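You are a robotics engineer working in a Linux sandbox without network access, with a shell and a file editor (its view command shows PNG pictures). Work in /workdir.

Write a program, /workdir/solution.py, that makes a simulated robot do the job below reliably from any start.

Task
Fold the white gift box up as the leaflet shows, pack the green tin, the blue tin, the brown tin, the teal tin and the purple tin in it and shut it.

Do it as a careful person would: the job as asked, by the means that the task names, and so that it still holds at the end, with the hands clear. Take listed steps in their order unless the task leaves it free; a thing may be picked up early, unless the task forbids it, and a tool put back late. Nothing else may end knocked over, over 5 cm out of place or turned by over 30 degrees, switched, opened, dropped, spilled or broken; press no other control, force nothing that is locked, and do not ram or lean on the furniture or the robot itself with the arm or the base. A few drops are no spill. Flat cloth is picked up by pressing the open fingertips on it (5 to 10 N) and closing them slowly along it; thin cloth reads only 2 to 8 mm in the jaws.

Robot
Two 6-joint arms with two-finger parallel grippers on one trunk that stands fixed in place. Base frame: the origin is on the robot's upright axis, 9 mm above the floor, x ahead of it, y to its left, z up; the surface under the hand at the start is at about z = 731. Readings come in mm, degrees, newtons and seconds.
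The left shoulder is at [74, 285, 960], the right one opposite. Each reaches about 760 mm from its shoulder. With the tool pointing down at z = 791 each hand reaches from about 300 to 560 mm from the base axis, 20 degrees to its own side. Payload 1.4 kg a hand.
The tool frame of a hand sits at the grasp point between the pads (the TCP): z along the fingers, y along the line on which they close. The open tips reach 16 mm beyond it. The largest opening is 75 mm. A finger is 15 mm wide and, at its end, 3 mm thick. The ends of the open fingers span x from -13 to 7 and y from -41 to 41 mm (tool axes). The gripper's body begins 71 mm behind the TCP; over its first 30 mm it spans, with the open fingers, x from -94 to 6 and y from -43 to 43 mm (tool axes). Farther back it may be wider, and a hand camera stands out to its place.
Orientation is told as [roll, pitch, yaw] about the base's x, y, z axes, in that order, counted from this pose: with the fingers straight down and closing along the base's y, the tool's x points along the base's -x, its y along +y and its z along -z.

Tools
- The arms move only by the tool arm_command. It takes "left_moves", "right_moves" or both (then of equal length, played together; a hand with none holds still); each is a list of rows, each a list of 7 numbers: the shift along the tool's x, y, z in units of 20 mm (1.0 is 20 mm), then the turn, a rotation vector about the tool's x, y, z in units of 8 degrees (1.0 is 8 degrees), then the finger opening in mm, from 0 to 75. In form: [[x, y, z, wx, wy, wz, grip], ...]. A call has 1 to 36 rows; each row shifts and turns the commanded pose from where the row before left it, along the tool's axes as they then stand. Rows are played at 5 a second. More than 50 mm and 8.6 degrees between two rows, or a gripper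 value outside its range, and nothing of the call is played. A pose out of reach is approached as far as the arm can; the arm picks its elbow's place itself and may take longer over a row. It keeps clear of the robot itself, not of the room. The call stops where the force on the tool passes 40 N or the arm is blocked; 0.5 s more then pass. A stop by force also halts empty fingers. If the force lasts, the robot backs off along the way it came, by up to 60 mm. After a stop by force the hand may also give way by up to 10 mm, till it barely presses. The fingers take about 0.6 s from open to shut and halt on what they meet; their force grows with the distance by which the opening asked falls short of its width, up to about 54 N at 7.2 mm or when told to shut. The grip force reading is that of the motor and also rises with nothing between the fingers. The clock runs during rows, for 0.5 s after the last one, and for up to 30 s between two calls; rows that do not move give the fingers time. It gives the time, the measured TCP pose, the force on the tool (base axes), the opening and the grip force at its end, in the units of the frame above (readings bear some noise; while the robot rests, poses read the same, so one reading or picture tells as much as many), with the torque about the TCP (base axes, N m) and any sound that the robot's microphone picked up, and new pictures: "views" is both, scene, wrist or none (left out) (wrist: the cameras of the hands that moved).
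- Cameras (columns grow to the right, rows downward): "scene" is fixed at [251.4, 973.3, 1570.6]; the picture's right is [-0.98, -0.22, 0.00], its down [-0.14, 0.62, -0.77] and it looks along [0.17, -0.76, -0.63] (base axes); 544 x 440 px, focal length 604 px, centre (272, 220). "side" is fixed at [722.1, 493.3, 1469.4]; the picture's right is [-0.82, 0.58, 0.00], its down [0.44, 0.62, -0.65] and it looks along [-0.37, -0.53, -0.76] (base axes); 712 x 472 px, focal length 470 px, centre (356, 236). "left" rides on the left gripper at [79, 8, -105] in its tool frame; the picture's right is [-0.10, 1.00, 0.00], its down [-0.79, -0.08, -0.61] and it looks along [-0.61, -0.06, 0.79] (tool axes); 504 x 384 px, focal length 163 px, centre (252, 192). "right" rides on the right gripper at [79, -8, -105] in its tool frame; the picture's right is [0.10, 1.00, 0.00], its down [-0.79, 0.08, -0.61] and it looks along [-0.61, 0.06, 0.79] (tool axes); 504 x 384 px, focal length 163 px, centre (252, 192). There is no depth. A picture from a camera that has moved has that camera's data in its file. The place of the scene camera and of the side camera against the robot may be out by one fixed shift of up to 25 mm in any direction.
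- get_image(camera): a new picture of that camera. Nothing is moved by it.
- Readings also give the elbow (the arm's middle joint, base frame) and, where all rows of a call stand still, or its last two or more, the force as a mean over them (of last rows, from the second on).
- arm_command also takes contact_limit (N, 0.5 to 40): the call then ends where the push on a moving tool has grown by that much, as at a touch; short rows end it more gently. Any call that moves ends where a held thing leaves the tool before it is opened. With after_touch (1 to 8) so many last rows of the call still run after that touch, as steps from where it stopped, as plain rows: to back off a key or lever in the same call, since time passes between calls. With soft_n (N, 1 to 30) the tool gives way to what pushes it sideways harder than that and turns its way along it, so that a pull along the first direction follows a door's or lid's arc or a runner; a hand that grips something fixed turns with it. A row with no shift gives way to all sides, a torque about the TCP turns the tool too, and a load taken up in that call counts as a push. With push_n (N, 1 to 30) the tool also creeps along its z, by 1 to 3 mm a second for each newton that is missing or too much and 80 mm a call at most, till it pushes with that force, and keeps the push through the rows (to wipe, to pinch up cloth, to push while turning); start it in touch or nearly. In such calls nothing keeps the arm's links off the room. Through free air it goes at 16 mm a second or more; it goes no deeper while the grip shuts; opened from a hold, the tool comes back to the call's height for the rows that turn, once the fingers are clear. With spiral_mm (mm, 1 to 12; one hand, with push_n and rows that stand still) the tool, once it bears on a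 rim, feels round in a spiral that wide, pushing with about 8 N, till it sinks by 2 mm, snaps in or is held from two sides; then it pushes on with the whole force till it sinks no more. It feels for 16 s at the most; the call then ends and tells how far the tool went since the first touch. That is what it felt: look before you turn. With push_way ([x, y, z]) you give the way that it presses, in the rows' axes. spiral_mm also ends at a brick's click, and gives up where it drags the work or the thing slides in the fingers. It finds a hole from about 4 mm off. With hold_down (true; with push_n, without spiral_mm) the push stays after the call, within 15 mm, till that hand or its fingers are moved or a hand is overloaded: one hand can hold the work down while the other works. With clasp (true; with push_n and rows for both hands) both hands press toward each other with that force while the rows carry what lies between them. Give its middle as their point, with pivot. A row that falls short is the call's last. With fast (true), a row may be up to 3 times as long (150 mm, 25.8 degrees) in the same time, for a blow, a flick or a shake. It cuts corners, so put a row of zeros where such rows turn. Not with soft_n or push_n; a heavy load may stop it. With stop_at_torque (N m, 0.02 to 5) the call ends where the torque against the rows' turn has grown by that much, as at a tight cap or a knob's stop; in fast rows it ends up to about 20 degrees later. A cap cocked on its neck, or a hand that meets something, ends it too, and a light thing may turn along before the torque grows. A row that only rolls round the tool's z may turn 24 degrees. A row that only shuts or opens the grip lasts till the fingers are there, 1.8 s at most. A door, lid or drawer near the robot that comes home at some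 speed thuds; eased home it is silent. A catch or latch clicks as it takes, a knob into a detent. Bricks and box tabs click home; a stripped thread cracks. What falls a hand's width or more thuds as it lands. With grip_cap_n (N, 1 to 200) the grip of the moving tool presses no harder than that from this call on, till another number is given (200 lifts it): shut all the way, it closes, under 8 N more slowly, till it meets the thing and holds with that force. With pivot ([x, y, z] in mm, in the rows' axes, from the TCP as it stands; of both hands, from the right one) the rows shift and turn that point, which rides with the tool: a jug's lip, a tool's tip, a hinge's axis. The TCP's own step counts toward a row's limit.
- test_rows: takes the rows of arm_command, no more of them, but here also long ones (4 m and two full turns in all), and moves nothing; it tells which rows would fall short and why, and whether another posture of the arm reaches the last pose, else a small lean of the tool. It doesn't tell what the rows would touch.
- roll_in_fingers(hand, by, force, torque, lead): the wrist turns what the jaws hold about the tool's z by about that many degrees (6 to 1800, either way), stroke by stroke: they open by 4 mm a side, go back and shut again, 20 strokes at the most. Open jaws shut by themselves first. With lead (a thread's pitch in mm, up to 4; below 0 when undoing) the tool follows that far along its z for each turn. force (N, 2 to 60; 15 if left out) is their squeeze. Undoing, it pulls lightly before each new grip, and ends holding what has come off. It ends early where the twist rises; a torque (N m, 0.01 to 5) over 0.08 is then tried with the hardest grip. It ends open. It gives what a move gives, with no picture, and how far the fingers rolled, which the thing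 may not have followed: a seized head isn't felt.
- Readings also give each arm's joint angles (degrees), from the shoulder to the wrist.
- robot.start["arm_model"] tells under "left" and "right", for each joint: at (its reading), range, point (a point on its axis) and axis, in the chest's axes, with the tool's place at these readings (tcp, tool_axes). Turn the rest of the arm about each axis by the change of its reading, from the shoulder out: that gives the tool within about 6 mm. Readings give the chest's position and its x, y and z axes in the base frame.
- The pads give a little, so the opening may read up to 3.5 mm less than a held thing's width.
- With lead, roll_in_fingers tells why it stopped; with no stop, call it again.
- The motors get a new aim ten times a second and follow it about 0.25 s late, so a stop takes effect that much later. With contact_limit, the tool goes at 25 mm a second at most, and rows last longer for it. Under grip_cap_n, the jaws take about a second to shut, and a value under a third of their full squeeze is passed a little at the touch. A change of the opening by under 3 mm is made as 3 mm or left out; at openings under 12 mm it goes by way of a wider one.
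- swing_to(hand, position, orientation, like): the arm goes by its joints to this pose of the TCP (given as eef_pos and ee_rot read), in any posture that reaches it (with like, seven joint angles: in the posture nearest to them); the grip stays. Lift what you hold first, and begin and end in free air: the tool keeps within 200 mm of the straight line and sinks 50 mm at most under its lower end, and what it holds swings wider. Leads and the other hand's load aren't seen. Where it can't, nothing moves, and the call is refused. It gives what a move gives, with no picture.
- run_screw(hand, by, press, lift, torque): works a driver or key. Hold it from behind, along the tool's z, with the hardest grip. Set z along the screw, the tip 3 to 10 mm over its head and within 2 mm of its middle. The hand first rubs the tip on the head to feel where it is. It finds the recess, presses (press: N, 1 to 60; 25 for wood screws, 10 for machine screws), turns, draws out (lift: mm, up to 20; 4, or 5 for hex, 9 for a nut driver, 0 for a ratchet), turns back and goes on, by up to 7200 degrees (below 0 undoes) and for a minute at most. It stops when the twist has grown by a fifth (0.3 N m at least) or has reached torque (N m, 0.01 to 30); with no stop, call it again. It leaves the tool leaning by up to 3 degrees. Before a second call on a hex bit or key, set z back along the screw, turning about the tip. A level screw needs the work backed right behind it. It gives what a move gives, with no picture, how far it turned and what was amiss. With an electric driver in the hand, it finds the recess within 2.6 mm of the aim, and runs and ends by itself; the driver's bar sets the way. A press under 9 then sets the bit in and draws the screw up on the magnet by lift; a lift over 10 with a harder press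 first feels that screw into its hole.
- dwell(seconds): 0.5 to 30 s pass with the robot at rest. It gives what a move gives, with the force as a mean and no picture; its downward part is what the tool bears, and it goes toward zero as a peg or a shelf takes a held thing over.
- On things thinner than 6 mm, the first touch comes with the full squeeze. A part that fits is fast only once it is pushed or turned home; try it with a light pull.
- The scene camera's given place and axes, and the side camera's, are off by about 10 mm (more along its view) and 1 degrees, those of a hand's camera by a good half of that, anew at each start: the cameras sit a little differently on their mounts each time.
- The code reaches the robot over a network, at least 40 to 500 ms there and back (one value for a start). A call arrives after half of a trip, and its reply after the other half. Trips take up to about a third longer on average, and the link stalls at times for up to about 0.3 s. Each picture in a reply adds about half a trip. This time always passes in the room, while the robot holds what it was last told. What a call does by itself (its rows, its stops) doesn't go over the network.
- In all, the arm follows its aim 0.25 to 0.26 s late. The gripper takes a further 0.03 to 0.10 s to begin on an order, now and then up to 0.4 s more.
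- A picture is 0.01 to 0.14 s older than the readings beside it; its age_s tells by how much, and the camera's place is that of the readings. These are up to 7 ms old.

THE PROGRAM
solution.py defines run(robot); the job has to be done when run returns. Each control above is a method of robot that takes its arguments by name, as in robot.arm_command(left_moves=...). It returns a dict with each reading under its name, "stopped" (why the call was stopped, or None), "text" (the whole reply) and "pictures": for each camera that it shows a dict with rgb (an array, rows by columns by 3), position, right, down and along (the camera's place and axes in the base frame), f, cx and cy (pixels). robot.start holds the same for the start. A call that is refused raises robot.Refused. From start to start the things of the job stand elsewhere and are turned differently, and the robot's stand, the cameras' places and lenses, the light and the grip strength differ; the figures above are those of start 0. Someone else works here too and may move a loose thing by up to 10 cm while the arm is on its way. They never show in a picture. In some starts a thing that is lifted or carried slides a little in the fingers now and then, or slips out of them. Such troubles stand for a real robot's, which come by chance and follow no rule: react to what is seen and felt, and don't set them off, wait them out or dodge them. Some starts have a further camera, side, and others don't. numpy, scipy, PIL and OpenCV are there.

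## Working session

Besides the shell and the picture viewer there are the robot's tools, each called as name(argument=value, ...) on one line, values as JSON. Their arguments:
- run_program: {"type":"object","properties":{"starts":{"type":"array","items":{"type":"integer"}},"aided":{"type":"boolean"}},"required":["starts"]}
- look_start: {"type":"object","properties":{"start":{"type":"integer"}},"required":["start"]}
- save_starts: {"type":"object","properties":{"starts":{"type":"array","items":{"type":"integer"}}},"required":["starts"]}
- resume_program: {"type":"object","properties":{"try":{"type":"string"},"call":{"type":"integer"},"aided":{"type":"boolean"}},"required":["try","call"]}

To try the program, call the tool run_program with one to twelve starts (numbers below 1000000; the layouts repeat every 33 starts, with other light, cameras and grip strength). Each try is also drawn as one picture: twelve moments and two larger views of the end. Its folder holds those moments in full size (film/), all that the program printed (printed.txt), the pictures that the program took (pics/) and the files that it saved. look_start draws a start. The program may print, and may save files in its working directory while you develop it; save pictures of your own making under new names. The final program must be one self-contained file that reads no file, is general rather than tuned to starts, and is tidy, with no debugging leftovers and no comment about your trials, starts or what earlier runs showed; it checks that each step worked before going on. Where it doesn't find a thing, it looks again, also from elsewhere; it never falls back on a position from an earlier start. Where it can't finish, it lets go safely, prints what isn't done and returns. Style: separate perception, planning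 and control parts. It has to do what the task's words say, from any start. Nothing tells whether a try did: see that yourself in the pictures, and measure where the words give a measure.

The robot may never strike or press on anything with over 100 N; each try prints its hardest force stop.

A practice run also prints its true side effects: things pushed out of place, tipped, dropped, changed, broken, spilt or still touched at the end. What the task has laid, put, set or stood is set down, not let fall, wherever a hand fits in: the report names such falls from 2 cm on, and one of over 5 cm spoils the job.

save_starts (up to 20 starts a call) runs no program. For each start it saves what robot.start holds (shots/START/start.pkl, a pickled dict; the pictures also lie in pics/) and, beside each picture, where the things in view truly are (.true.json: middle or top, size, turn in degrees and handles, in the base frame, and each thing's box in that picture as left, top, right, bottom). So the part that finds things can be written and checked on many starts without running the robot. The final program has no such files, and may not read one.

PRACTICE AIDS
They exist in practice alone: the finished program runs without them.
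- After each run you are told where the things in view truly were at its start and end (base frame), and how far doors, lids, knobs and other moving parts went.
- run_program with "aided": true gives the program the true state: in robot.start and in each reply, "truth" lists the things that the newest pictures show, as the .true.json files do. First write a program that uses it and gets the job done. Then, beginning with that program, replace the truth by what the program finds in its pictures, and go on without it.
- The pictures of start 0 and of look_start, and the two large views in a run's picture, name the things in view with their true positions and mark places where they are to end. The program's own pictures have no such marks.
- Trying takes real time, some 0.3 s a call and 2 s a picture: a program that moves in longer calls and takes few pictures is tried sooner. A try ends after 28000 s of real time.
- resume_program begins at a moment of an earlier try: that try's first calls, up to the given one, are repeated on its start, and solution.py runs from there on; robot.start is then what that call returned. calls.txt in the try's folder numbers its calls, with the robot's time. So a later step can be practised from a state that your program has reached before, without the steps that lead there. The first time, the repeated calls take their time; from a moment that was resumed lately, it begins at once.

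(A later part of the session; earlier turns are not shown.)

```bash
cd /workdir; cat src/e_plan.py src/f_ctl.py
```

```text
# ---------------------------------------------------------------------------
# Planning
# ---------------------------------------------------------------------------

class Trouble(Exception):
    """A step can't be carried out."""


class Aim:
    """Where a tool truly is to be, its opening, and the force (N) and torque (N m) that its fingertips exert."""

    def __init__(self, tool, gap, force=(0, 0, 0), torque=(0, 0, 0), shut=False):
        self.tool, self.gap, self.force, self.torque, self.shut = tool, gap, vec(*force), vec(*torque), shut

    def toward(self, other, share):
        return Aim(blend(self.tool, other.tool, share), self.gap + share * (other.gap - self.gap),
                   self.force + share * (other.force - self.force), self.torque + share * (other.torque - self.torque),
                   other.shut)

    def placed(self, frame):
        return Aim(frame @ self.tool, self.gap, frame[:3, :3] @ self.force, frame[:3, :3] @ self.torque, self.shut)


class Mark:
    """One moment of a stroke, in box axes: a spot of the hand lies on a point, the hand is swung
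    from the attitude that the planner picks for the stroke, and some creases have new angles."""

    def __init__(self, point, spot, gap, force=(0, 0, 0), swing=None, angles=None, torque=(0, 0, 0), shut=False):
        self.point, self.spot, self.gap, self.force, self.torque = vec(*point), vec(*spot), gap, force, torque
        self.swing = np.eye(3) if swing is None else swing
        self.angles, self.shut = angles or {}, shut

    def tools(self, attitudes):
        tools = np.zeros(attitudes.shape[:-2] + (4, 4))
        tools[..., :3, :3] = self.swing @ attitudes
        tools[..., :3, 3] = self.point - tools[..., :3, :3] @ self.spot
        tools[..., 3, 3] = 1
        return tools

    def aim(self, attitude):
        return Aim(self.tools(attitude), self.gap, self.force, self.torque, self.shut)


class Option:
    """One way to make a stroke: its marks, the attitudes to choose from (with what each costs),
    and the panels that the fingers may come close to."""

    def __init__(self, hand, marks, attitudes, touching, cost=0.0, **details):
        self.hand, self.marks, self.touching, self.details = hand, marks, touching, details
        self.attitudes, self.costs = attitudes[0], attitudes[1] + cost


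def attitudes(facings, pitches, rolls, cost=lambda facing, pitch, roll: 0.0):
    grid = [(facing, pitch, roll) for facing in facings for pitch in pitches for roll in rolls]
    turns = Rotation.from_euler("ZXY", [(facing, roll, -pitch) for facing, pitch, roll in grid], degrees=True)
    return turns.as_matrix() @ np.diag([-1.0, 1, -1]), np.array([cost(*angles) for angles in grid])


def block_distance(points, low, high):
    return np.linalg.norm(np.maximum(0, np.maximum(low - points, points - high)), axis=-1)


def sphere_gaps(centres, radii, others):
    """Least gap between each set of spheres and the other spheres (x, y, z, radius)."""
    if not len(others):
        return np.full(centres.shape[:-2], 1e3)
    squares = (centres ** 2).sum(-1)[..., None] - 2 * centres @ others[:, :3].T + (others[:, :3] ** 2).sum(1)
    return (np.sqrt(np.maximum(squares, 0)) - radii[:, None] - others[:, 3]).min((-1, -2))


class Planner:
    """Picks hand attitudes and ways that stay in reach and clear of the robot, the room and the box."""

    TRUNK = [(vec(-160, -450, 800), vec(160, 450, 850)), (vec(-80, -25, 0), vec(-15, 25, 1500)),
             (vec(10, 250, 850), vec(110, 350, 1000)), (vec(10, -350, 850), vec(110, -250, 1000))]
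    ARMS_APART = 18

    def __init__(self, arms, box, angles, clutter, screen):
        self.arms, self.box, self.angles, self.clutter, self.screen = arms, box, angles, clutter, screen

    def spheres(self, hand, tool, gap):
        return np.column_stack(self.arms[hand].hull(tool, gap))

    def clearances(self, hand, tools, gap, angles=None, touching=(), others=()):
        """How far (mm) tool poses stay from each kind of hindrance."""
        arm = self.arms[hand]
        centres, radii = arm.hull(tools, gap)
        depth = arm.hand_hull(gap)[:, 2]
        near, near_radii = centres[:, :len(depth)], radii[:len(depth)]
        bulky = depth < (-35 if touching else 50)
        frames, to_box = panel_frames({**self.angles, **(angles or {})}), np.full(len(tools), 1e3)
        for name, panel in PANELS.items():
            local = apply(inverse(self.box @ frames[name]), centres)
            gaps = block_distance(local, panel.outline.min(0), panel.outline.max(0)) - radii - CARD / 2
            if name in touching:
                gaps[:, np.flatnonzero(~bulky)] = 1e3
            to_box = np.minimum(to_box, gaps.min(1))
        own = np.linalg.norm(near[:, :, None] - centres[:, None, -4:], axis=-1) - near_radii[:, None] - radii[-4:]
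        return {"reach": arm.solve(tools)[1] - 4, "box": to_box,
                "bench": (near[..., 2] - near_radii)[:, bulky].min(1) - self.box[2, 3] - 2,
                "trunk": np.minimum(own.min((1, 2)) - 15, np.min(
                    [(block_distance(centres, *block) - radii)[:, :-4].min(1) for block in self.TRUNK], 0) - 16),
                "things": sphere_gaps(near, near_radii, self.clutter) - 2,
                "screen": (self.screen(centres) - radii).min(1) - 5,
                "other arm": sphere_gaps(centres, radii, others) - self.ARMS_APART}

    @staticmethod
    def strain(clearances):
        """A cost that grows as clearances shrink, and steeply where they are used up."""
        scales = {"reach": 6, "box": 4, "bench": 4, "trunk": 10, "things": 6, "screen": 10, "other arm": 14}
        return sum(np.exp(-np.maximum(gap, 0) / scales[kind]) + np.maximum(-gap, 0) for kind, gap in clearances.items())

    def rank(self, options, others=None, keep=40):
        """The best choices of option and attitude, cheapest first."""
        choices = []
        for option in options:
            hand, costs = option.hand, option.costs.astype(float)
            tools = np.array([self.box @ mark.tools(option.attitudes) for mark in option.marks])
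            alive = np.flatnonzero(self.arms[hand].solve(tools)[1].min(0) > 2)
            least = {}
            for mark, at_mark in zip(option.marks, tools):
                if len(alive):
                    here = self.clearances(hand, at_mark[alive], mark.gap, mark.angles, option.touching,
                                           (others or {}).get(hand, ()))
                    fair = np.min(list(here.values()), 0) > -6
                    least = {kind: np.minimum(gap, least.get(kind, gap))[fair] for kind, gap in here.items()}
                    alive = alive[fair]
            if len(alive):
                total = costs[alive] + self.strain(least)
                choices += [SimpleNamespace(hand=hand, attitude=option.attitudes[alive[k]], cost=total[k],
                                            marks=option.marks, tools=tools[:, alive[k]],
                                            least={kind: gap[k] for kind, gap in least.items()}, **option.details)
                            for k in np.argsort(total)[:keep]]
        return sorted(choices, key=lambda choice: choice.cost)

    def swept(self, choice):
        return np.vstack([self.spheres(choice.hand, tool, mark.gap) for tool, mark in zip(choice.tools, choice.marks)])

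    def best(self, options, others=None):
        choices = self.rank(options, others, keep=1)
        if not choices:
            raise Trouble("no hand can get there")
        return choices[0]

    def best_pair(self, options, helpers):
        """The cheapest pair of a stroke and a helping pose of the other hand that keep clear of each other."""
        helping = self.rank(helpers)
        helping = {hand: [choice for choice in helping if choice.hand != hand][:600] for hand in HANDS}
        hulls = {hand: np.array([self.spheres(c.hand, c.tools[-1], c.marks[-1].gap) for c in helping[hand]])
                 for hand in HANDS}
        best = (np.inf, None, None)
        for choice in self.rank(options, keep=12)[:80]:
            if not helping[choice.hand] or choice.cost + helping[choice.hand][0].cost > best[0] - 0.05:
                continue
            hull = hulls[choice.hand]
            gaps = np.min([sphere_gaps(hull[..., :3], hull[0, :, 3], self.spheres(choice.hand, tool, mark.gap))
                           for tool, mark in zip(choice.tools, choice.marks)], 0) - self.ARMS_APART
            total = choice.cost + self.strain({"other arm": gaps}) + [c.cost for c in helping[choice.hand]]
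            if total.min() < best[0]:
                choice.least["other arm"] = gaps[total.argmin()]
                best = (total.min(), choice, helping[choice.hand][total.argmin()])
        if best[0] > 14:
            raise Trouble("the two hands can't get there together")
        return best[1:]

    def way(self, hand, start, goal, gap, others):
        """Tool poses along a clear way between two poses, straight in joint space between a few corners."""
        arm, random = self.arms[hand], np.random.default_rng(0)
        first, last = arm.solve(start)[0], arm.solve(goal)[0]

        def rate(corners):
            corners = [first, *corners, last]
            joints = np.vstack([np.linspace(a, b, int(np.abs((b - a) * (1, 1, 1, 0.6, 0.5, 0.3)).max() / 1.5) + 2)[1:]
                                for a, b in zip(corners, corners[1:])])
            tools = arm.chain(joints)[0]
            gone = np.cumsum(np.linalg.norm(np.diff(np.vstack([first, joints]), axis=0), axis=1))
            room = np.minimum(14, 1.5 * np.minimum(gone, gone[-1] - gone))
            gaps = self.clearances(hand, tools, gap, others=others)
            short = sum(np.maximum(0, np.minimum(ends[kind][(gone > gone[-1] / 2) * 1], 0) * (1 - room / 14)
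                                   + room * (kind != "reach") - gaps[kind]) for kind in gaps)
            return short.max() + 0.1 * short.mean() + gone[-1] / 60, short.max(), corners[1:-1], tools

        def raised(tool, height):
            return np.clip(arm.solve(pose(None, (0, 0, height)) @ tool)[0], *inside)

        ends = self.clearances(hand, np.array([start, goal]), gap, others=others)
        inside = arm.limits[:, 0] + 6, arm.limits[:, 1] - 6
        best = rate([])
        if best[1] > 1:
            top = max(start[2, 3], goal[2, 3])
            best = min([best] + [rate([raised(start, level - start[2, 3]), raised(goal, level - goal[2, 3])])
                                 for level in top + vec(0, 30, 70, 130)], key=lambda rated: rated[0])
        for attempt in range(400):
            if best[1] < 2 + attempt / 50:
                return best[3]
            corners = best[2] or [first + (last - first) * share for share in (0.3, 0.7)]
            size = random.choice([3, 8, 20]) * vec(1, 1, 1, 1.3, 1.3, 2)
            shared = random.normal(size=6) * size
            best = min(best, rate([np.clip(corner + shared * random.integers(2) + 0.5 * random.normal(size=6) * size,
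                                           *inside) for corner in corners]), key=lambda rated: rated[0])
        raise Trouble(f"the {hand} hand has no clear way")

# ---------------------------------------------------------------------------
# Control
# ---------------------------------------------------------------------------

class Rig:
    """Turns aims into rows, making up for the arms' errors, friction and softness."""

    STIFFNESS = np.radians([80, 80, 80, 10, 10, 10])
    FLEX = vec(0.18, 0.035, 0.06, 0.35, 0.45, 0.4)
    FRICTION = vec(0.15, 0.4, 0.38, 0.25, 0.27, 0.25)

    def __init__(self, robot):
        self.robot, self.reply = robot, robot.start
        self.arms = {name: ArmModel(name, robot.start) for name in HANDS}
        self.estimator = Estimator(self.arms)
        self.commanded = {name: tool_reading(self.reply, name) for name in HANDS}
        self.lag = {name: np.zeros(6) for name in HANDS}
        self.trim = {name: np.zeros(6) for name in HANDS}
        self.aim = {name: Aim(self.tool(name), self.gap(name)) for name in HANDS}
        self.wanted = {name: self.joints(name) for name in HANDS}

    def load(self, name):
        """Torques (N m) that bear on the joints, from how far they trail their commands."""
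        read, commanded = self.arms[name].solve(np.array([tool_reading(self.reply, name), self.commanded[name]]))[0]
        return self.STIFFNESS * (read - commanded)

    def joints(self, name):
        return self.arms[name].solve(tool_reading(self.reply, name))[0] + self.FLEX * self.load(name)

    def tool(self, name):
        return self.estimator.tool(name, self.joints(name))

    def gap(self, name):
        return self.reply[name + "_finger_gap"]

    def force(self, name):
        """The force on the fingertips that best explains the load on the joints."""
        arm, weights = self.arms[name], 1 / (self.FRICTION * self.STIFFNESS)
        rates = arm.torques(self.joints(name), apply(self.tool(name), (0, 0, FINGER_END)), np.eye(3), np.zeros((3, 3)))
        return np.linalg.lstsq(rates * weights[:, None], self.load(name) * weights, rcond=None)[0]

    def view(self, camera):
        pictures = self.reply.get("pictures") or {}
        if camera not in pictures:
            pictures = self.robot.get_image(camera=camera)["pictures"]
        return View(camera, pictures[camera], {name: self.joints(name) for name in HANDS},
                    {name: self.gap(name) for name in HANDS})

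    def _command_for(self, name, aim):
        arm, joints = self.arms[name], self.estimator.readings_for(name, aim.tool)
        travel = joints - self.wanted[name]
        self.wanted[name] = joints
        self.lag[name] = np.clip(self.lag[name] + travel / 0.3, -1, 1)
        self.trim[name] *= np.exp(-np.abs(travel).max() / 10)
        push = arm.torques(joints, apply(aim.tool, (0, 0, FINGER_END)), aim.force, aim.torque)
        return arm.chain(joints + self.FRICTION * self.lag[name] + self.trim[name]
                         + push * (1 / self.STIFFNESS + self.FLEX))[0]

    def _rows(self, aims):
        """Rows for each hand that lead to its next aim."""
        goals = {name: self._command_for(name, aim) for name, aim in aims.items()}
        count = max(steps_between(self.commanded[name], goal, 48, 8.4) for name, goal in goals.items())
        rows = [{} for _ in range(count)]
        for name, goal in goals.items():
            first = self.commanded[name]
            for k, row in enumerate(rows, 1):
                here, there = self.commanded[name], blend(first, goal, k / count)
                row[name] = [*(apply(inverse(here), there[:3, 3]) / 20).tolist(),
                             *(rotation_between(here, there) / 8).tolist(), 
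                             0.0 if aims[name].shut else float(np.clip(aims[name].gap, 0, OPEN))]
                self.commanded[name] = there
        return rows

    def play(self, paths, stride=30.0, sweep=7.5, **options):
        """Lead each hand through its aims, at most `stride` mm and `sweep` degrees a row."""
        rows = []
        for leg in range(max(map(len, paths.values()))):
            ends = {name: path[min(leg, len(path) - 1)] for name, path in paths.items()}
            count = max(max(steps_between(self.aim[name].tool, end.tool, stride, sweep),
                            int(np.ceil(abs(end.gap - self.aim[name].gap) / max(stride, 4)))) for name, end in ends.items())
            for k in range(1, count + 1):
                rows += self._rows({name: self.aim[name].toward(end, k / count) for name, end in ends.items()})
            self.aim.update(ends)
        for first in range(0, len(rows), 36):
            before = {name: self.joints(name) for name in paths}
            self.reply = self.robot.arm_command(
                **{name + "_moves": [row[name] for row in rows[first:first + 36]] for name in paths}, **options)
            for name in paths:
                self.estimator.arm_moved(name, np.abs(self.joints(name) - before[name]).max())
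            if self.reply["stopped"] or "out of reach" in self.reply["text"]:
                for name in paths:
                    self.commanded[name] = tool_reading(self.reply, name)
                    self.aim[name] = Aim(self.tool(name), self.aim[name].gap)
                raise Trouble(self.reply["stopped"] or "a pose was out of reach")

    def miss(self, name):
        return apply(self.aim[name].tool, (0, 0, FINGER_END)) - apply(self.tool(name), (0, 0, FINGER_END))

    def settle(self, name, tolerance=1.5, tries=3):
        """Take out what friction has left between a free hand and its aim."""
        for _ in range(tries):
            if np.linalg.norm(self.miss(name)) < tolerance:
                return
            self.trim[name] += 0.7 * np.clip(self.wanted[name] - self.joints(name), -2, 2)
            self.play({name: [self.aim[name]]})
```

```bash
cd /workdir; cat src/d_see.py
```

```text
# ---------------------------------------------------------------------------
# Perception
# ---------------------------------------------------------------------------

class View:
    """One picture with its lens and the arm readings that go with it."""

    def __init__(self, name, picture, joints, gaps):
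        self.name, self.joints, self.gaps = name, joints, gaps
        self.rgb = np.asarray(picture["rgb"], np.uint8)
        self.stated = camera_pose(picture)
        self.focal = picture["f"]
        self.centre = vec(picture["cx"], picture["cy"]) - 0.5
        self.grey = cv2.GaussianBlur(self.rgb.astype(np.float32) @ np.float32([0.55, 0.4, 0.05]), (0, 0), 0.7)

    def project(self, points):
        return self.centre + self.focal * points[..., :2] / np.maximum(points[..., 2:], 1.0)

    def rays(self, pixels):
        flat = (np.asarray(pixels, float) - self.centre) / self.focal
        return np.concatenate([flat, np.ones_like(flat[..., :1])], -1)

    def shows(self, points, border=3):
        pixels = self.project(points)
        size = self.grey.shape[::-1]
        return (points[..., 2] > 15) & ((pixels > border) & (pixels < np.subtract(size, border + 1))).all(-1)

    def normal_rates(self, points, normals):
        """Pixels moved along each picture normal per mm that a point moves (camera axes)."""
        depth = points[:, 2:]
        return self.focal / depth * np.c_[normals, -(normals * points[:, :2] / depth).sum(1)]


def sample(image, pixels, how=cv2.INTER_LINEAR):
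    pixels = np.clip(pixels, -1e4, 1e4).astype(np.float32)
    flat = pixels.reshape(len(pixels), -1, 2)
    values = cv2.remap(image, flat[..., 0], flat[..., 1], how, borderMode=cv2.BORDER_REPLICATE)
    return values.reshape(pixels.shape[:-1] + image.shape[2:])


def nearest_steps(grey, pixels, normals, spread, either_way):
    """Offset along each normal of the likeliest step from bright to dark, and its contrast."""
    reach = int(min(30, np.ceil(2.5 * spread.max()))) + 2
    offsets = np.arange(-reach - 2, reach + 3)
    along = np.c_[-normals[:, 1], normals[:, 0]][:, None]
    line = pixels[:, None] + offsets[:, None] * normals[:, None]
    profile = sum(sample(grey, line + shift * along) for shift in (-1.5, 0, 1.5)) / 3
    drop = profile[:, :-2] - profile[:, 2:]
    drop = np.where(either_way[:, None], np.abs(drop), drop)
    before, here, after = drop[:, :-2], drop[:, 1:-1], drop[:, 2:]
    contrast = np.maximum(here, 0) / (np.maximum(profile[:, :-4], profile[:, 4:]) + 15)
    merit = np.sqrt(np.minimum(contrast, 0.3)) * np.exp(-0.5 * (offsets[2:-2] / (1.5 * spread[:, None] + 1)) ** 2)
    rows, best = np.arange(len(pixels)), np.argmax(merit * (here >= before) * (here >= after), 1)
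    a, b, c = before[rows, best], here[rows, best], after[rows, best]
    return offsets[best + 2] + np.clip(0.5 * (a - c) / (a - 2 * b + c - 1e-6), -1, 1), contrast[rows, best]


def robust_step(rates, misses, weights, tolerance, prior_information, current):
    """One Gauss-Newton step that lets outliers fade; gives the step and the information."""
    step = np.zeros(len(current))
    for widen in (2.0, 1.4, 1.0, 1.0):
        fade = 1 / (1 + ((misses - rates @ step) / (widen * tolerance)) ** 2) ** 2
        weighted = rates.T * (weights * fade)
        information = weighted @ rates + prior_information
        step = np.linalg.solve(information, weighted @ misses - prior_information @ current)
    return step, information


class BoxEdges:
    """Points along the cut edges and creases of the blank, and which of them a camera sees."""

    SPACING, GRID, CORNER = 5.0, 2.0, vec(-140, -195)

    def __init__(self):
        self.names = list(PANELS)
        rows = []
        for index, panel in enumerate(PANELS.values()):
            for edge in panel.free_edges:
                rows += self._along(panel.outline[edge], panel.outline[edge + 1], index, False)
            if panel.parent:
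                rows += self._along(panel.outline[-1], panel.outline[0], index, True)
        for x0, x1, y0, y1 in SLOTS:
            rows += self._along(vec(x1 - 2, y0, CARD / 2), vec(x0 + 2, y0, CARD / 2), 0, False)
            rows += self._along(vec(x0 + 2, y1, CARD / 2), vec(x1 - 2, y1, CARD / 2), 0, False)
        self.points, self.outward, self.panel, self.crease = (np.array(column) for column in zip(*rows))
        self.parent = np.array([self.names.index(p.parent or "floor") for p in PANELS.values()])
        self.carries = np.eye(len(self.names), dtype=bool)
        for index in range(1, len(self.names)):
            self.carries[index] |= self.carries[self.parent[index]]
        self.labels = np.full((int(560 * self.GRID), int(280 * self.GRID)), 255, np.uint8)
        for index, panel in enumerate(PANELS.values()):
            cv2.fillPoly(self.labels, [self._cells(panel.outline)], index)
        for x0, x1, y0, y1 in SLOTS:
            cv2.fillPoly(self.labels, [self._cells(np.array([(x0, y0), (x1, y0), (x1, y1), (x0, y1)]))], 255)

    def _along(self, a, b, index, crease):
        count = max(1, round(np.linalg.norm(b - a) / self.SPACING))
        return [(a + (k + 0.5) / count * (b - a), np.cross(unit(b - a), EZ), index, crease) for k in range(count)]

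    def _cells(self, points):
        cells = np.round((points[..., :2] - self.CORNER) * self.GRID)
        return np.clip(cells, 0, np.subtract(self.labels.shape[::-1], 1)).astype(np.int32)

    def hits(self, frames, eye, points):
        """For each panel and ray from the eye through a point: how far behind the point they meet."""
        rays = unit(points - eye)
        origins = np.einsum("pji,pj->pi", frames[:, :3, :3], eye - frames[:, :3, 3])
        local = rays @ frames[:, :3, :3]
        depth = (CARD / 2 - origins[:, 2:]) / np.where(np.abs(local[..., 2]) < 1e-6, 1e-6, local[..., 2])
        cells = self._cells(origins[:, None] + depth[..., None] * local)
        met = (self.labels[cells[..., 1], cells[..., 0]] == np.arange(len(frames))[:, None]) & (depth > 0)
        return np.where(met, depth - np.linalg.norm(points - eye, axis=1), np.inf)

    def visible(self, frames, eye, chosen=slice(None)):
        """Index, place and outward direction of the points in sight; the card's half thickness
        as a vector where its cut face shows; and whether more card lies behind them."""
        index = np.arange(len(self.points))[chosen]
        panel, crease = self.panel[index], self.crease[index]
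        own, parent = frames[panel], frames[self.parent[panel]]
        points = np.einsum("nij,nj->ni", own[:, :3, :3], self.points[index]) + own[:, :3, 3]
        outward = np.einsum("nij,nj->ni", own[:, :3, :3], self.outward[index])
        face, parent_face = own[:, :3, 2], parent[:, :3, 2]
        to_eye = unit(eye - points)
        facing, parent_facing = (face * to_eye).sum(1), (parent_face * to_eye).sum(1)
        aside = unit(np.cross(np.cross(face, outward), to_eye))
        aside *= np.sign((aside * outward).sum(1))[:, None]
        cut_shows = ((outward * to_eye).sum(1) > 0) & ~crease
        ridge = crease & (facing * parent_facing < 0)
        near = np.sign(facing)[:, None] * face * CARD / 2
        bend = (face * parent_face).sum(1)
        corner = (near + np.sign(parent_facing)[:, None] * parent_face * CARD / 2) / np.maximum(1 + bend, 0.7)[:, None]
        points = points + np.where(ridge[:, None], aside * CARD * 0.43,
                                   np.where(crease[:, None], corner, near * ~cut_shows[:, None]))
        depth = self.hits(frames, eye, points + aside * np.where(cut_shows, 2.5, 1.2)[:, None])
        columns = np.arange(len(index))
        depth[panel, columns] = np.inf
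        depth[self.parent[panel[crease]], columns[crease]] = np.inf
        depth = depth.min(0)
        keep = (depth > np.where(crease, -1, 4)) & ~(crease & (bend > 0.9))
        on_card = np.isfinite(depth) | (crease & ~ridge)
        return index[keep], points[keep], aside[keep], (near * cut_shows[:, None])[keep], on_card[keep]


class Estimator:
    """A Kalman filter over the box's place and creases and the errors of the arms and cameras,
    fed by the edges of the box in the pictures."""

    PLAY = vec(0.2, 0.15, 0.25, 0.6, 0.5, 0.4)
    ROCK = vec(0.3, 0.15, 0.15)
    FINGER_OUTLINE = np.array([(7.1, 23.4, -57), (7, 21.6, -49.2), (6.6, 6.4, -12), (6.3, 1.8, 14.6),
                               (6.3, 0, 14.6), (-7.6, 0, 14.6), (-17.6, 0, 4), (-39.4, 0, -30)])

    def __init__(self, arms):
        self.arms, self.edges = arms, BoxEdges()
        self.blocks, means, spreads = {}, [], []
        parts = [("place", np.zeros(4), np.ones(4)), ("rock", np.zeros(3), self.ROCK),
                 ("angles", np.zeros(len(CREASES)), np.full(len(CREASES), 0.05))]
        for name in HANDS:
            parts += [((name, "offset"), np.zeros(6), vec(1.3, 0.8, 0.9, 2.3, 2.3, 1.5)),
                      ((name, "sag"), vec(0, 0.03, 0.15, 0.3, 0.3, 0), vec(0.01, 0.06, 0.15, 0.3, 0.4, 0.01)),
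                      ((name, "play"), np.zeros(6), self.PLAY),
                      ((name, "slack"), np.zeros(3), np.full(3, 2.0)),
                      ((name, "mount"), np.zeros(6), vec(3, 3, 6, 0.45, 0.45, 0.45))]
        parts += [((name, "mount"), np.zeros(6), vec(13, 13, 18, 0.8, 0.8, 0.8)) for name in ("scene", "side")]
        for key, mean, spread in parts:
            self.blocks[key] = np.arange(len(means), len(means) + len(mean))
            means += list(mean)
            spreads += list(spread)
        self.state, self.covariance = np.array(means), np.diag(np.square(spreads))
        self.clutter = np.zeros((0, 4))

    def part(self, key, state=None):
        return (self.state if state is None else state)[self.blocks[key]]

    def reset(self, indices, values, spreads):
        self.covariance[indices, :] = self.covariance[:, indices] = 0
        self.covariance[indices, indices] = np.square(spreads)
        self.state[indices] = values

    def box(self, state=None):
        """The box's axes as it lies flat on the bench."""
        x, y, z, yaw = self.part("place", state)
        return pose(turn(EZ, yaw), (x, y, z))

    def angles(self):
        return dict(zip(CREASES, self.part("angles")))

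    def angle_spread(self, name):
        index = self.blocks["angles"][CREASES.index(name)]
        return np.sqrt(self.covariance[index, index])

    def expect_angle(self, name, degrees, spread):
        self.reset(self.blocks["angles"][CREASES.index(name)], degrees, spread)

    def expect_shift(self, millimetres, degrees, box=None):
        indices = self.blocks["place"][[0, 1, 3]]
        self.covariance[indices, indices] += np.square([millimetres, millimetres, degrees])
        if box is not None:
            self.state[indices] = box[0, 3], box[1, 3], azimuth(box[:3, 0])

    def arm_moved(self, name, joint_travel):
        indices = self.blocks[name, "play"]
        kept = 0.9 * np.exp(-joint_travel / 40)
        self.state[indices] *= kept
        self.covariance[indices, :] *= kept
        self.covariance[:, indices] *= kept
        self.covariance[indices, indices] += (1 - kept ** 2) * self.PLAY ** 2

    def joint_error(self, name, joints, state=None):
        return (self.part((name, "offset"), state) + self.part((name, "play"), state)
                + self.part((name, "sag"), state) * self.arms[name].weight_torques(joints))

    def tool(self, name, joints, state=None):
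        """Where a tool truly is at these joint readings."""
        tool = self.arms[name].chain(joints + self.joint_error(name, joints, state))[0]
        return tool @ pose(None, self.part((name, "slack"), state))

    def readings_for(self, name, tool):
        """The joint readings at which a tool truly stands at this pose."""
        joints = self.arms[name].solve(tool @ pose(None, -self.part((name, "slack"))))[0]
        return joints - self.joint_error(name, joints)

    def mount(self, name, state=None):
        return self.arms[name].camera @ twist(self.part((name, "mount"), state))

    def camera(self, view, state=None):
        if view.name in HANDS:
            return self.tool(view.name, view.joints[view.name], state) @ self.mount(view.name, state)
        return view.stated @ twist(self.part((view.name, "mount"), state))

    def _camera_in_box(self, view, state=None):
        return inverse(self.box(state) @ twist(np.r_[0, 0, self.part("rock", state), 0])) @ self.camera(view, state)

    def hidden(self, view):
        """Mask of the pixels that the robot or a tin covers."""
        mask = np.zeros(view.grey.shape, np.uint8)
        to_camera = inverse(self.camera(view))
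        spheres = [self.clutter]
        for name in HANDS:
            if name == view.name:
                mask |= self._own_hand(view)
            else:
                centres, radii = self.arms[name].hull(self.tool(name, view.joints[name]), view.gaps[name])
                spheres.append(np.c_[centres, radii + 5])
        spheres = np.vstack(spheres)
        centres = apply(to_camera, spheres[:, :3])
        rows, columns = mask.shape
        rays = unit(view.rays(np.stack(np.meshgrid(np.arange(2, columns, 4), np.arange(2, rows, 4)), -1)))
        grazing = np.sqrt(np.maximum((centres ** 2).sum(1) - spheres[:, 3] ** 2, 1))
        covered = (rays @ centres.T > grazing).any(-1).astype(np.uint8)
        return mask | cv2.resize(covered, (columns, rows), interpolation=cv2.INTER_NEAREST)

    def _own_hand(self, view):
        mask = np.zeros(view.grey.shape, np.uint8)
        opening = (0, view.gaps[view.name] / 2, 0)
        tip = np.array([(7, 0, 16), (-8, 0, 16), (7, 2, 16), (7, 7, -12), (7, 0, -12), (-30, 0, -12)]) + opening
        root = np.array([(7, 7, -12), (-30, 0, -12), (7, 23, -49), (7, 25, -62), (7, 0, -62),
                         (-85, 0, -52), (-85, 24, -66)]) + opening
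        body = np.array([(x, y, z) for x in (7, -94) for y in (-45, 45) for z in (-58, -85)]
                        + [(-15, y, -150) for y in (-30, 30)])
        for piece in (tip, root, tip * (1, -1, 1), root * (1, -1, 1), body):
            pixels = view.project(apply(inverse(self.mount(view.name)), piece))
            cv2.fillConvexPoly(mask, cv2.convexHull(pixels.astype(np.int32)), 1)
        return cv2.dilate(mask, np.ones((9, 9), np.uint8))

    def see_fingers(self, view):
        """Find how a hand's camera sits on its mount from the outline of its fingers."""
        points, along = [], []
        for edge, count in enumerate((5, 12, 12, 2, 0, 6, 8)):
            a, b = self.FINGER_OUTLINE[edge:edge + 2] + (0, view.gaps[view.name] / 2, 0)
            points += [a + (k + 0.5) / count * (b - a) for k in range(count)]
            along += [unit(b - a)] * count
        points = np.vstack([points, np.multiply(points, (1, -1, 1))])
        along = np.vstack([along, np.multiply(along, (-1, 1, -1))])
        indices = self.blocks[view.name, "mount"]
        prior = self.covariance[np.ix_(indices, indices)] + np.diag(np.square([0.2, 0.2, 0.4, 0.03, 0.03, 0.1]))
        change = np.zeros(6)
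        for spread in (6, 4, 3, 2, 1.2, 0.8, 0.6):
            to_camera = inverse(self.mount(view.name) @ twist(change))
            local = apply(to_camera, points)
            pixels = view.project(local)
            normals = unit(view.project(apply(to_camera, points + 0.1 * along)) - pixels)[:, ::-1] * (1, -1)
            misses, contrast = nearest_steps(view.grey, pixels, normals, np.full(len(pixels), spread),
                                             np.zeros(len(pixels), bool))
            rate = view.normal_rates(local, normals)
            step, information = robust_step(-np.c_[rate, np.radians(np.cross(local, rate))], misses,
                                            (contrast > 0.08) / spread ** 2, spread, np.linalg.inv(prior), change)
            change += step
        quality = np.mean((np.abs(misses) < 1) & (contrast > 0.08))
        if quality > 0.6:
            self._absorb(np.eye(len(self.state))[indices], prior, change, information)
        return quality

    def _absorb(self, rates, prior, change, information):
        gain = self.covariance @ rates.T @ np.linalg.inv(prior)
        self.state += gain @ change
        self.covariance -= gain @ (prior - np.linalg.inv(information)) @ gain.T
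        self.covariance = (self.covariance + self.covariance.T) / 2

    def _view_rates(self, view, camera):
        """How the camera's pose against the box, and the creases, follow from the state."""
        rates = np.zeros((6 + len(CREASES), len(self.state)))
        rates[6:, self.blocks["angles"]] = np.eye(len(CREASES))
        for key, indices in self.blocks.items():
            if key in ("place", "rock") or key[0] == view.name:
                for index in indices:
                    state = self.state.copy()
                    state[index] += 0.01
                    moved = self._camera_in_box(view, state)
                    rates[:6, index] = np.r_[apply(inverse(camera), moved[:3, 3]), rotation_between(camera, moved)] / 0.01
        return rates

    def _outline(self, view, hidden, camera, angles, chosen=slice(None)):
        """The box's edge points in a picture, as the model has them."""
        frames = np.array(list(panel_frames(dict(zip(CREASES, angles))).values()))
        index, points, aside, thickness, on_card = self.edges.visible(frames, camera[:3, 3], chosen)
        to_camera = inverse(camera)
        keep = view.shows(apply(to_camera, points))
        cells = np.round(view.project(apply(to_camera, points[keep]))).astype(int)
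        keep[keep] = hidden[cells[:, 1], cells[:, 0]] == 0
        local = apply(to_camera, points[keep])
        normals = unit((aside[keep] @ camera[:3, :3])[:, :2])
        rate = view.normal_rates(local, normals)
        return SimpleNamespace(frames=frames, panel=self.edges.panel[index[keep]], points=points[keep], local=local,
                               pixels=view.project(local), normals=normals, rate=rate, on_card=on_card[keep],
                               crease=self.edges.crease[index[keep]],
                               band=np.abs((rate * (thickness[keep] @ camera[:3, :3])).sum(1)))

    def _outline_rates(self, outline, camera):
        columns = [-outline.rate, -np.radians(np.cross(outline.local, outline.rate))]
        rate = outline.rate @ camera[:3, :3].T
        for index, name in enumerate(CREASES, 1):
            frame, panel = outline.frames[index], PANELS[name]
            motion = np.cross(frame[:3, :3] @ panel.axis, outline.points - apply(frame, panel.hinge))
            columns.append(np.radians((motion * rate).sum(1)) * self.edges.carries[outline.panel, index])
        return np.column_stack(columns)

    def see_box(self, view):
        """Fit the box to a picture and take the result in; gives the share of edges that fit."""
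        hidden, start = self.hidden(view), self._camera_in_box(view)
        rates = self._view_rates(view, start)
        noise = np.r_[0.4, 0.4, 0.6, 0.1, 0.1, 0.1, np.minimum(1.0, [self.angle_spread(n) for n in CREASES])]
        prior = rates @ self.covariance @ rates.T + np.diag(noise ** 2)
        change = np.zeros(len(prior))
        for narrowing in (1.0, 0.7, 0.45, 0.28, 0.15, 0.07, 0.03, 0.0):
            camera = start @ twist(change[:6])
            outline = self._outline(view, hidden, camera, self.part("angles") + change[6:])
            if len(outline.pixels) < 25:
                return 0.0
            slopes = self._outline_rates(outline, camera)
            spread = np.minimum(narrowing * np.sqrt(((slopes @ prior) * slopes).sum(1)), 14) + 0.6 + 0.4 * outline.band
            misses, contrast = nearest_steps(view.grey, outline.pixels, outline.normals, spread, outline.on_card)
            misses -= 0.6 * np.clip(misses, -outline.band, outline.band)
            trust = np.clip(contrast / np.where(outline.on_card, 0.06, 0.12) - 0.3, 0, 1) / (1 + outline.on_card)
            step, information = robust_step(slopes, misses, 0.5 * trust / spread ** 2, spread,
                                            np.linalg.inv(prior), change)
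            change += step
        fits = (np.abs(misses) < 1.2 + 0.4 * outline.band) & (trust > 0.1)
        quality = np.average(fits, weights=np.where(outline.on_card, 0.2, 1))
        self.last = (view, hidden, outline, fits)  # DEV
        if quality > 0.45:
            self._absorb(rates, prior, change, information)
        return quality
```

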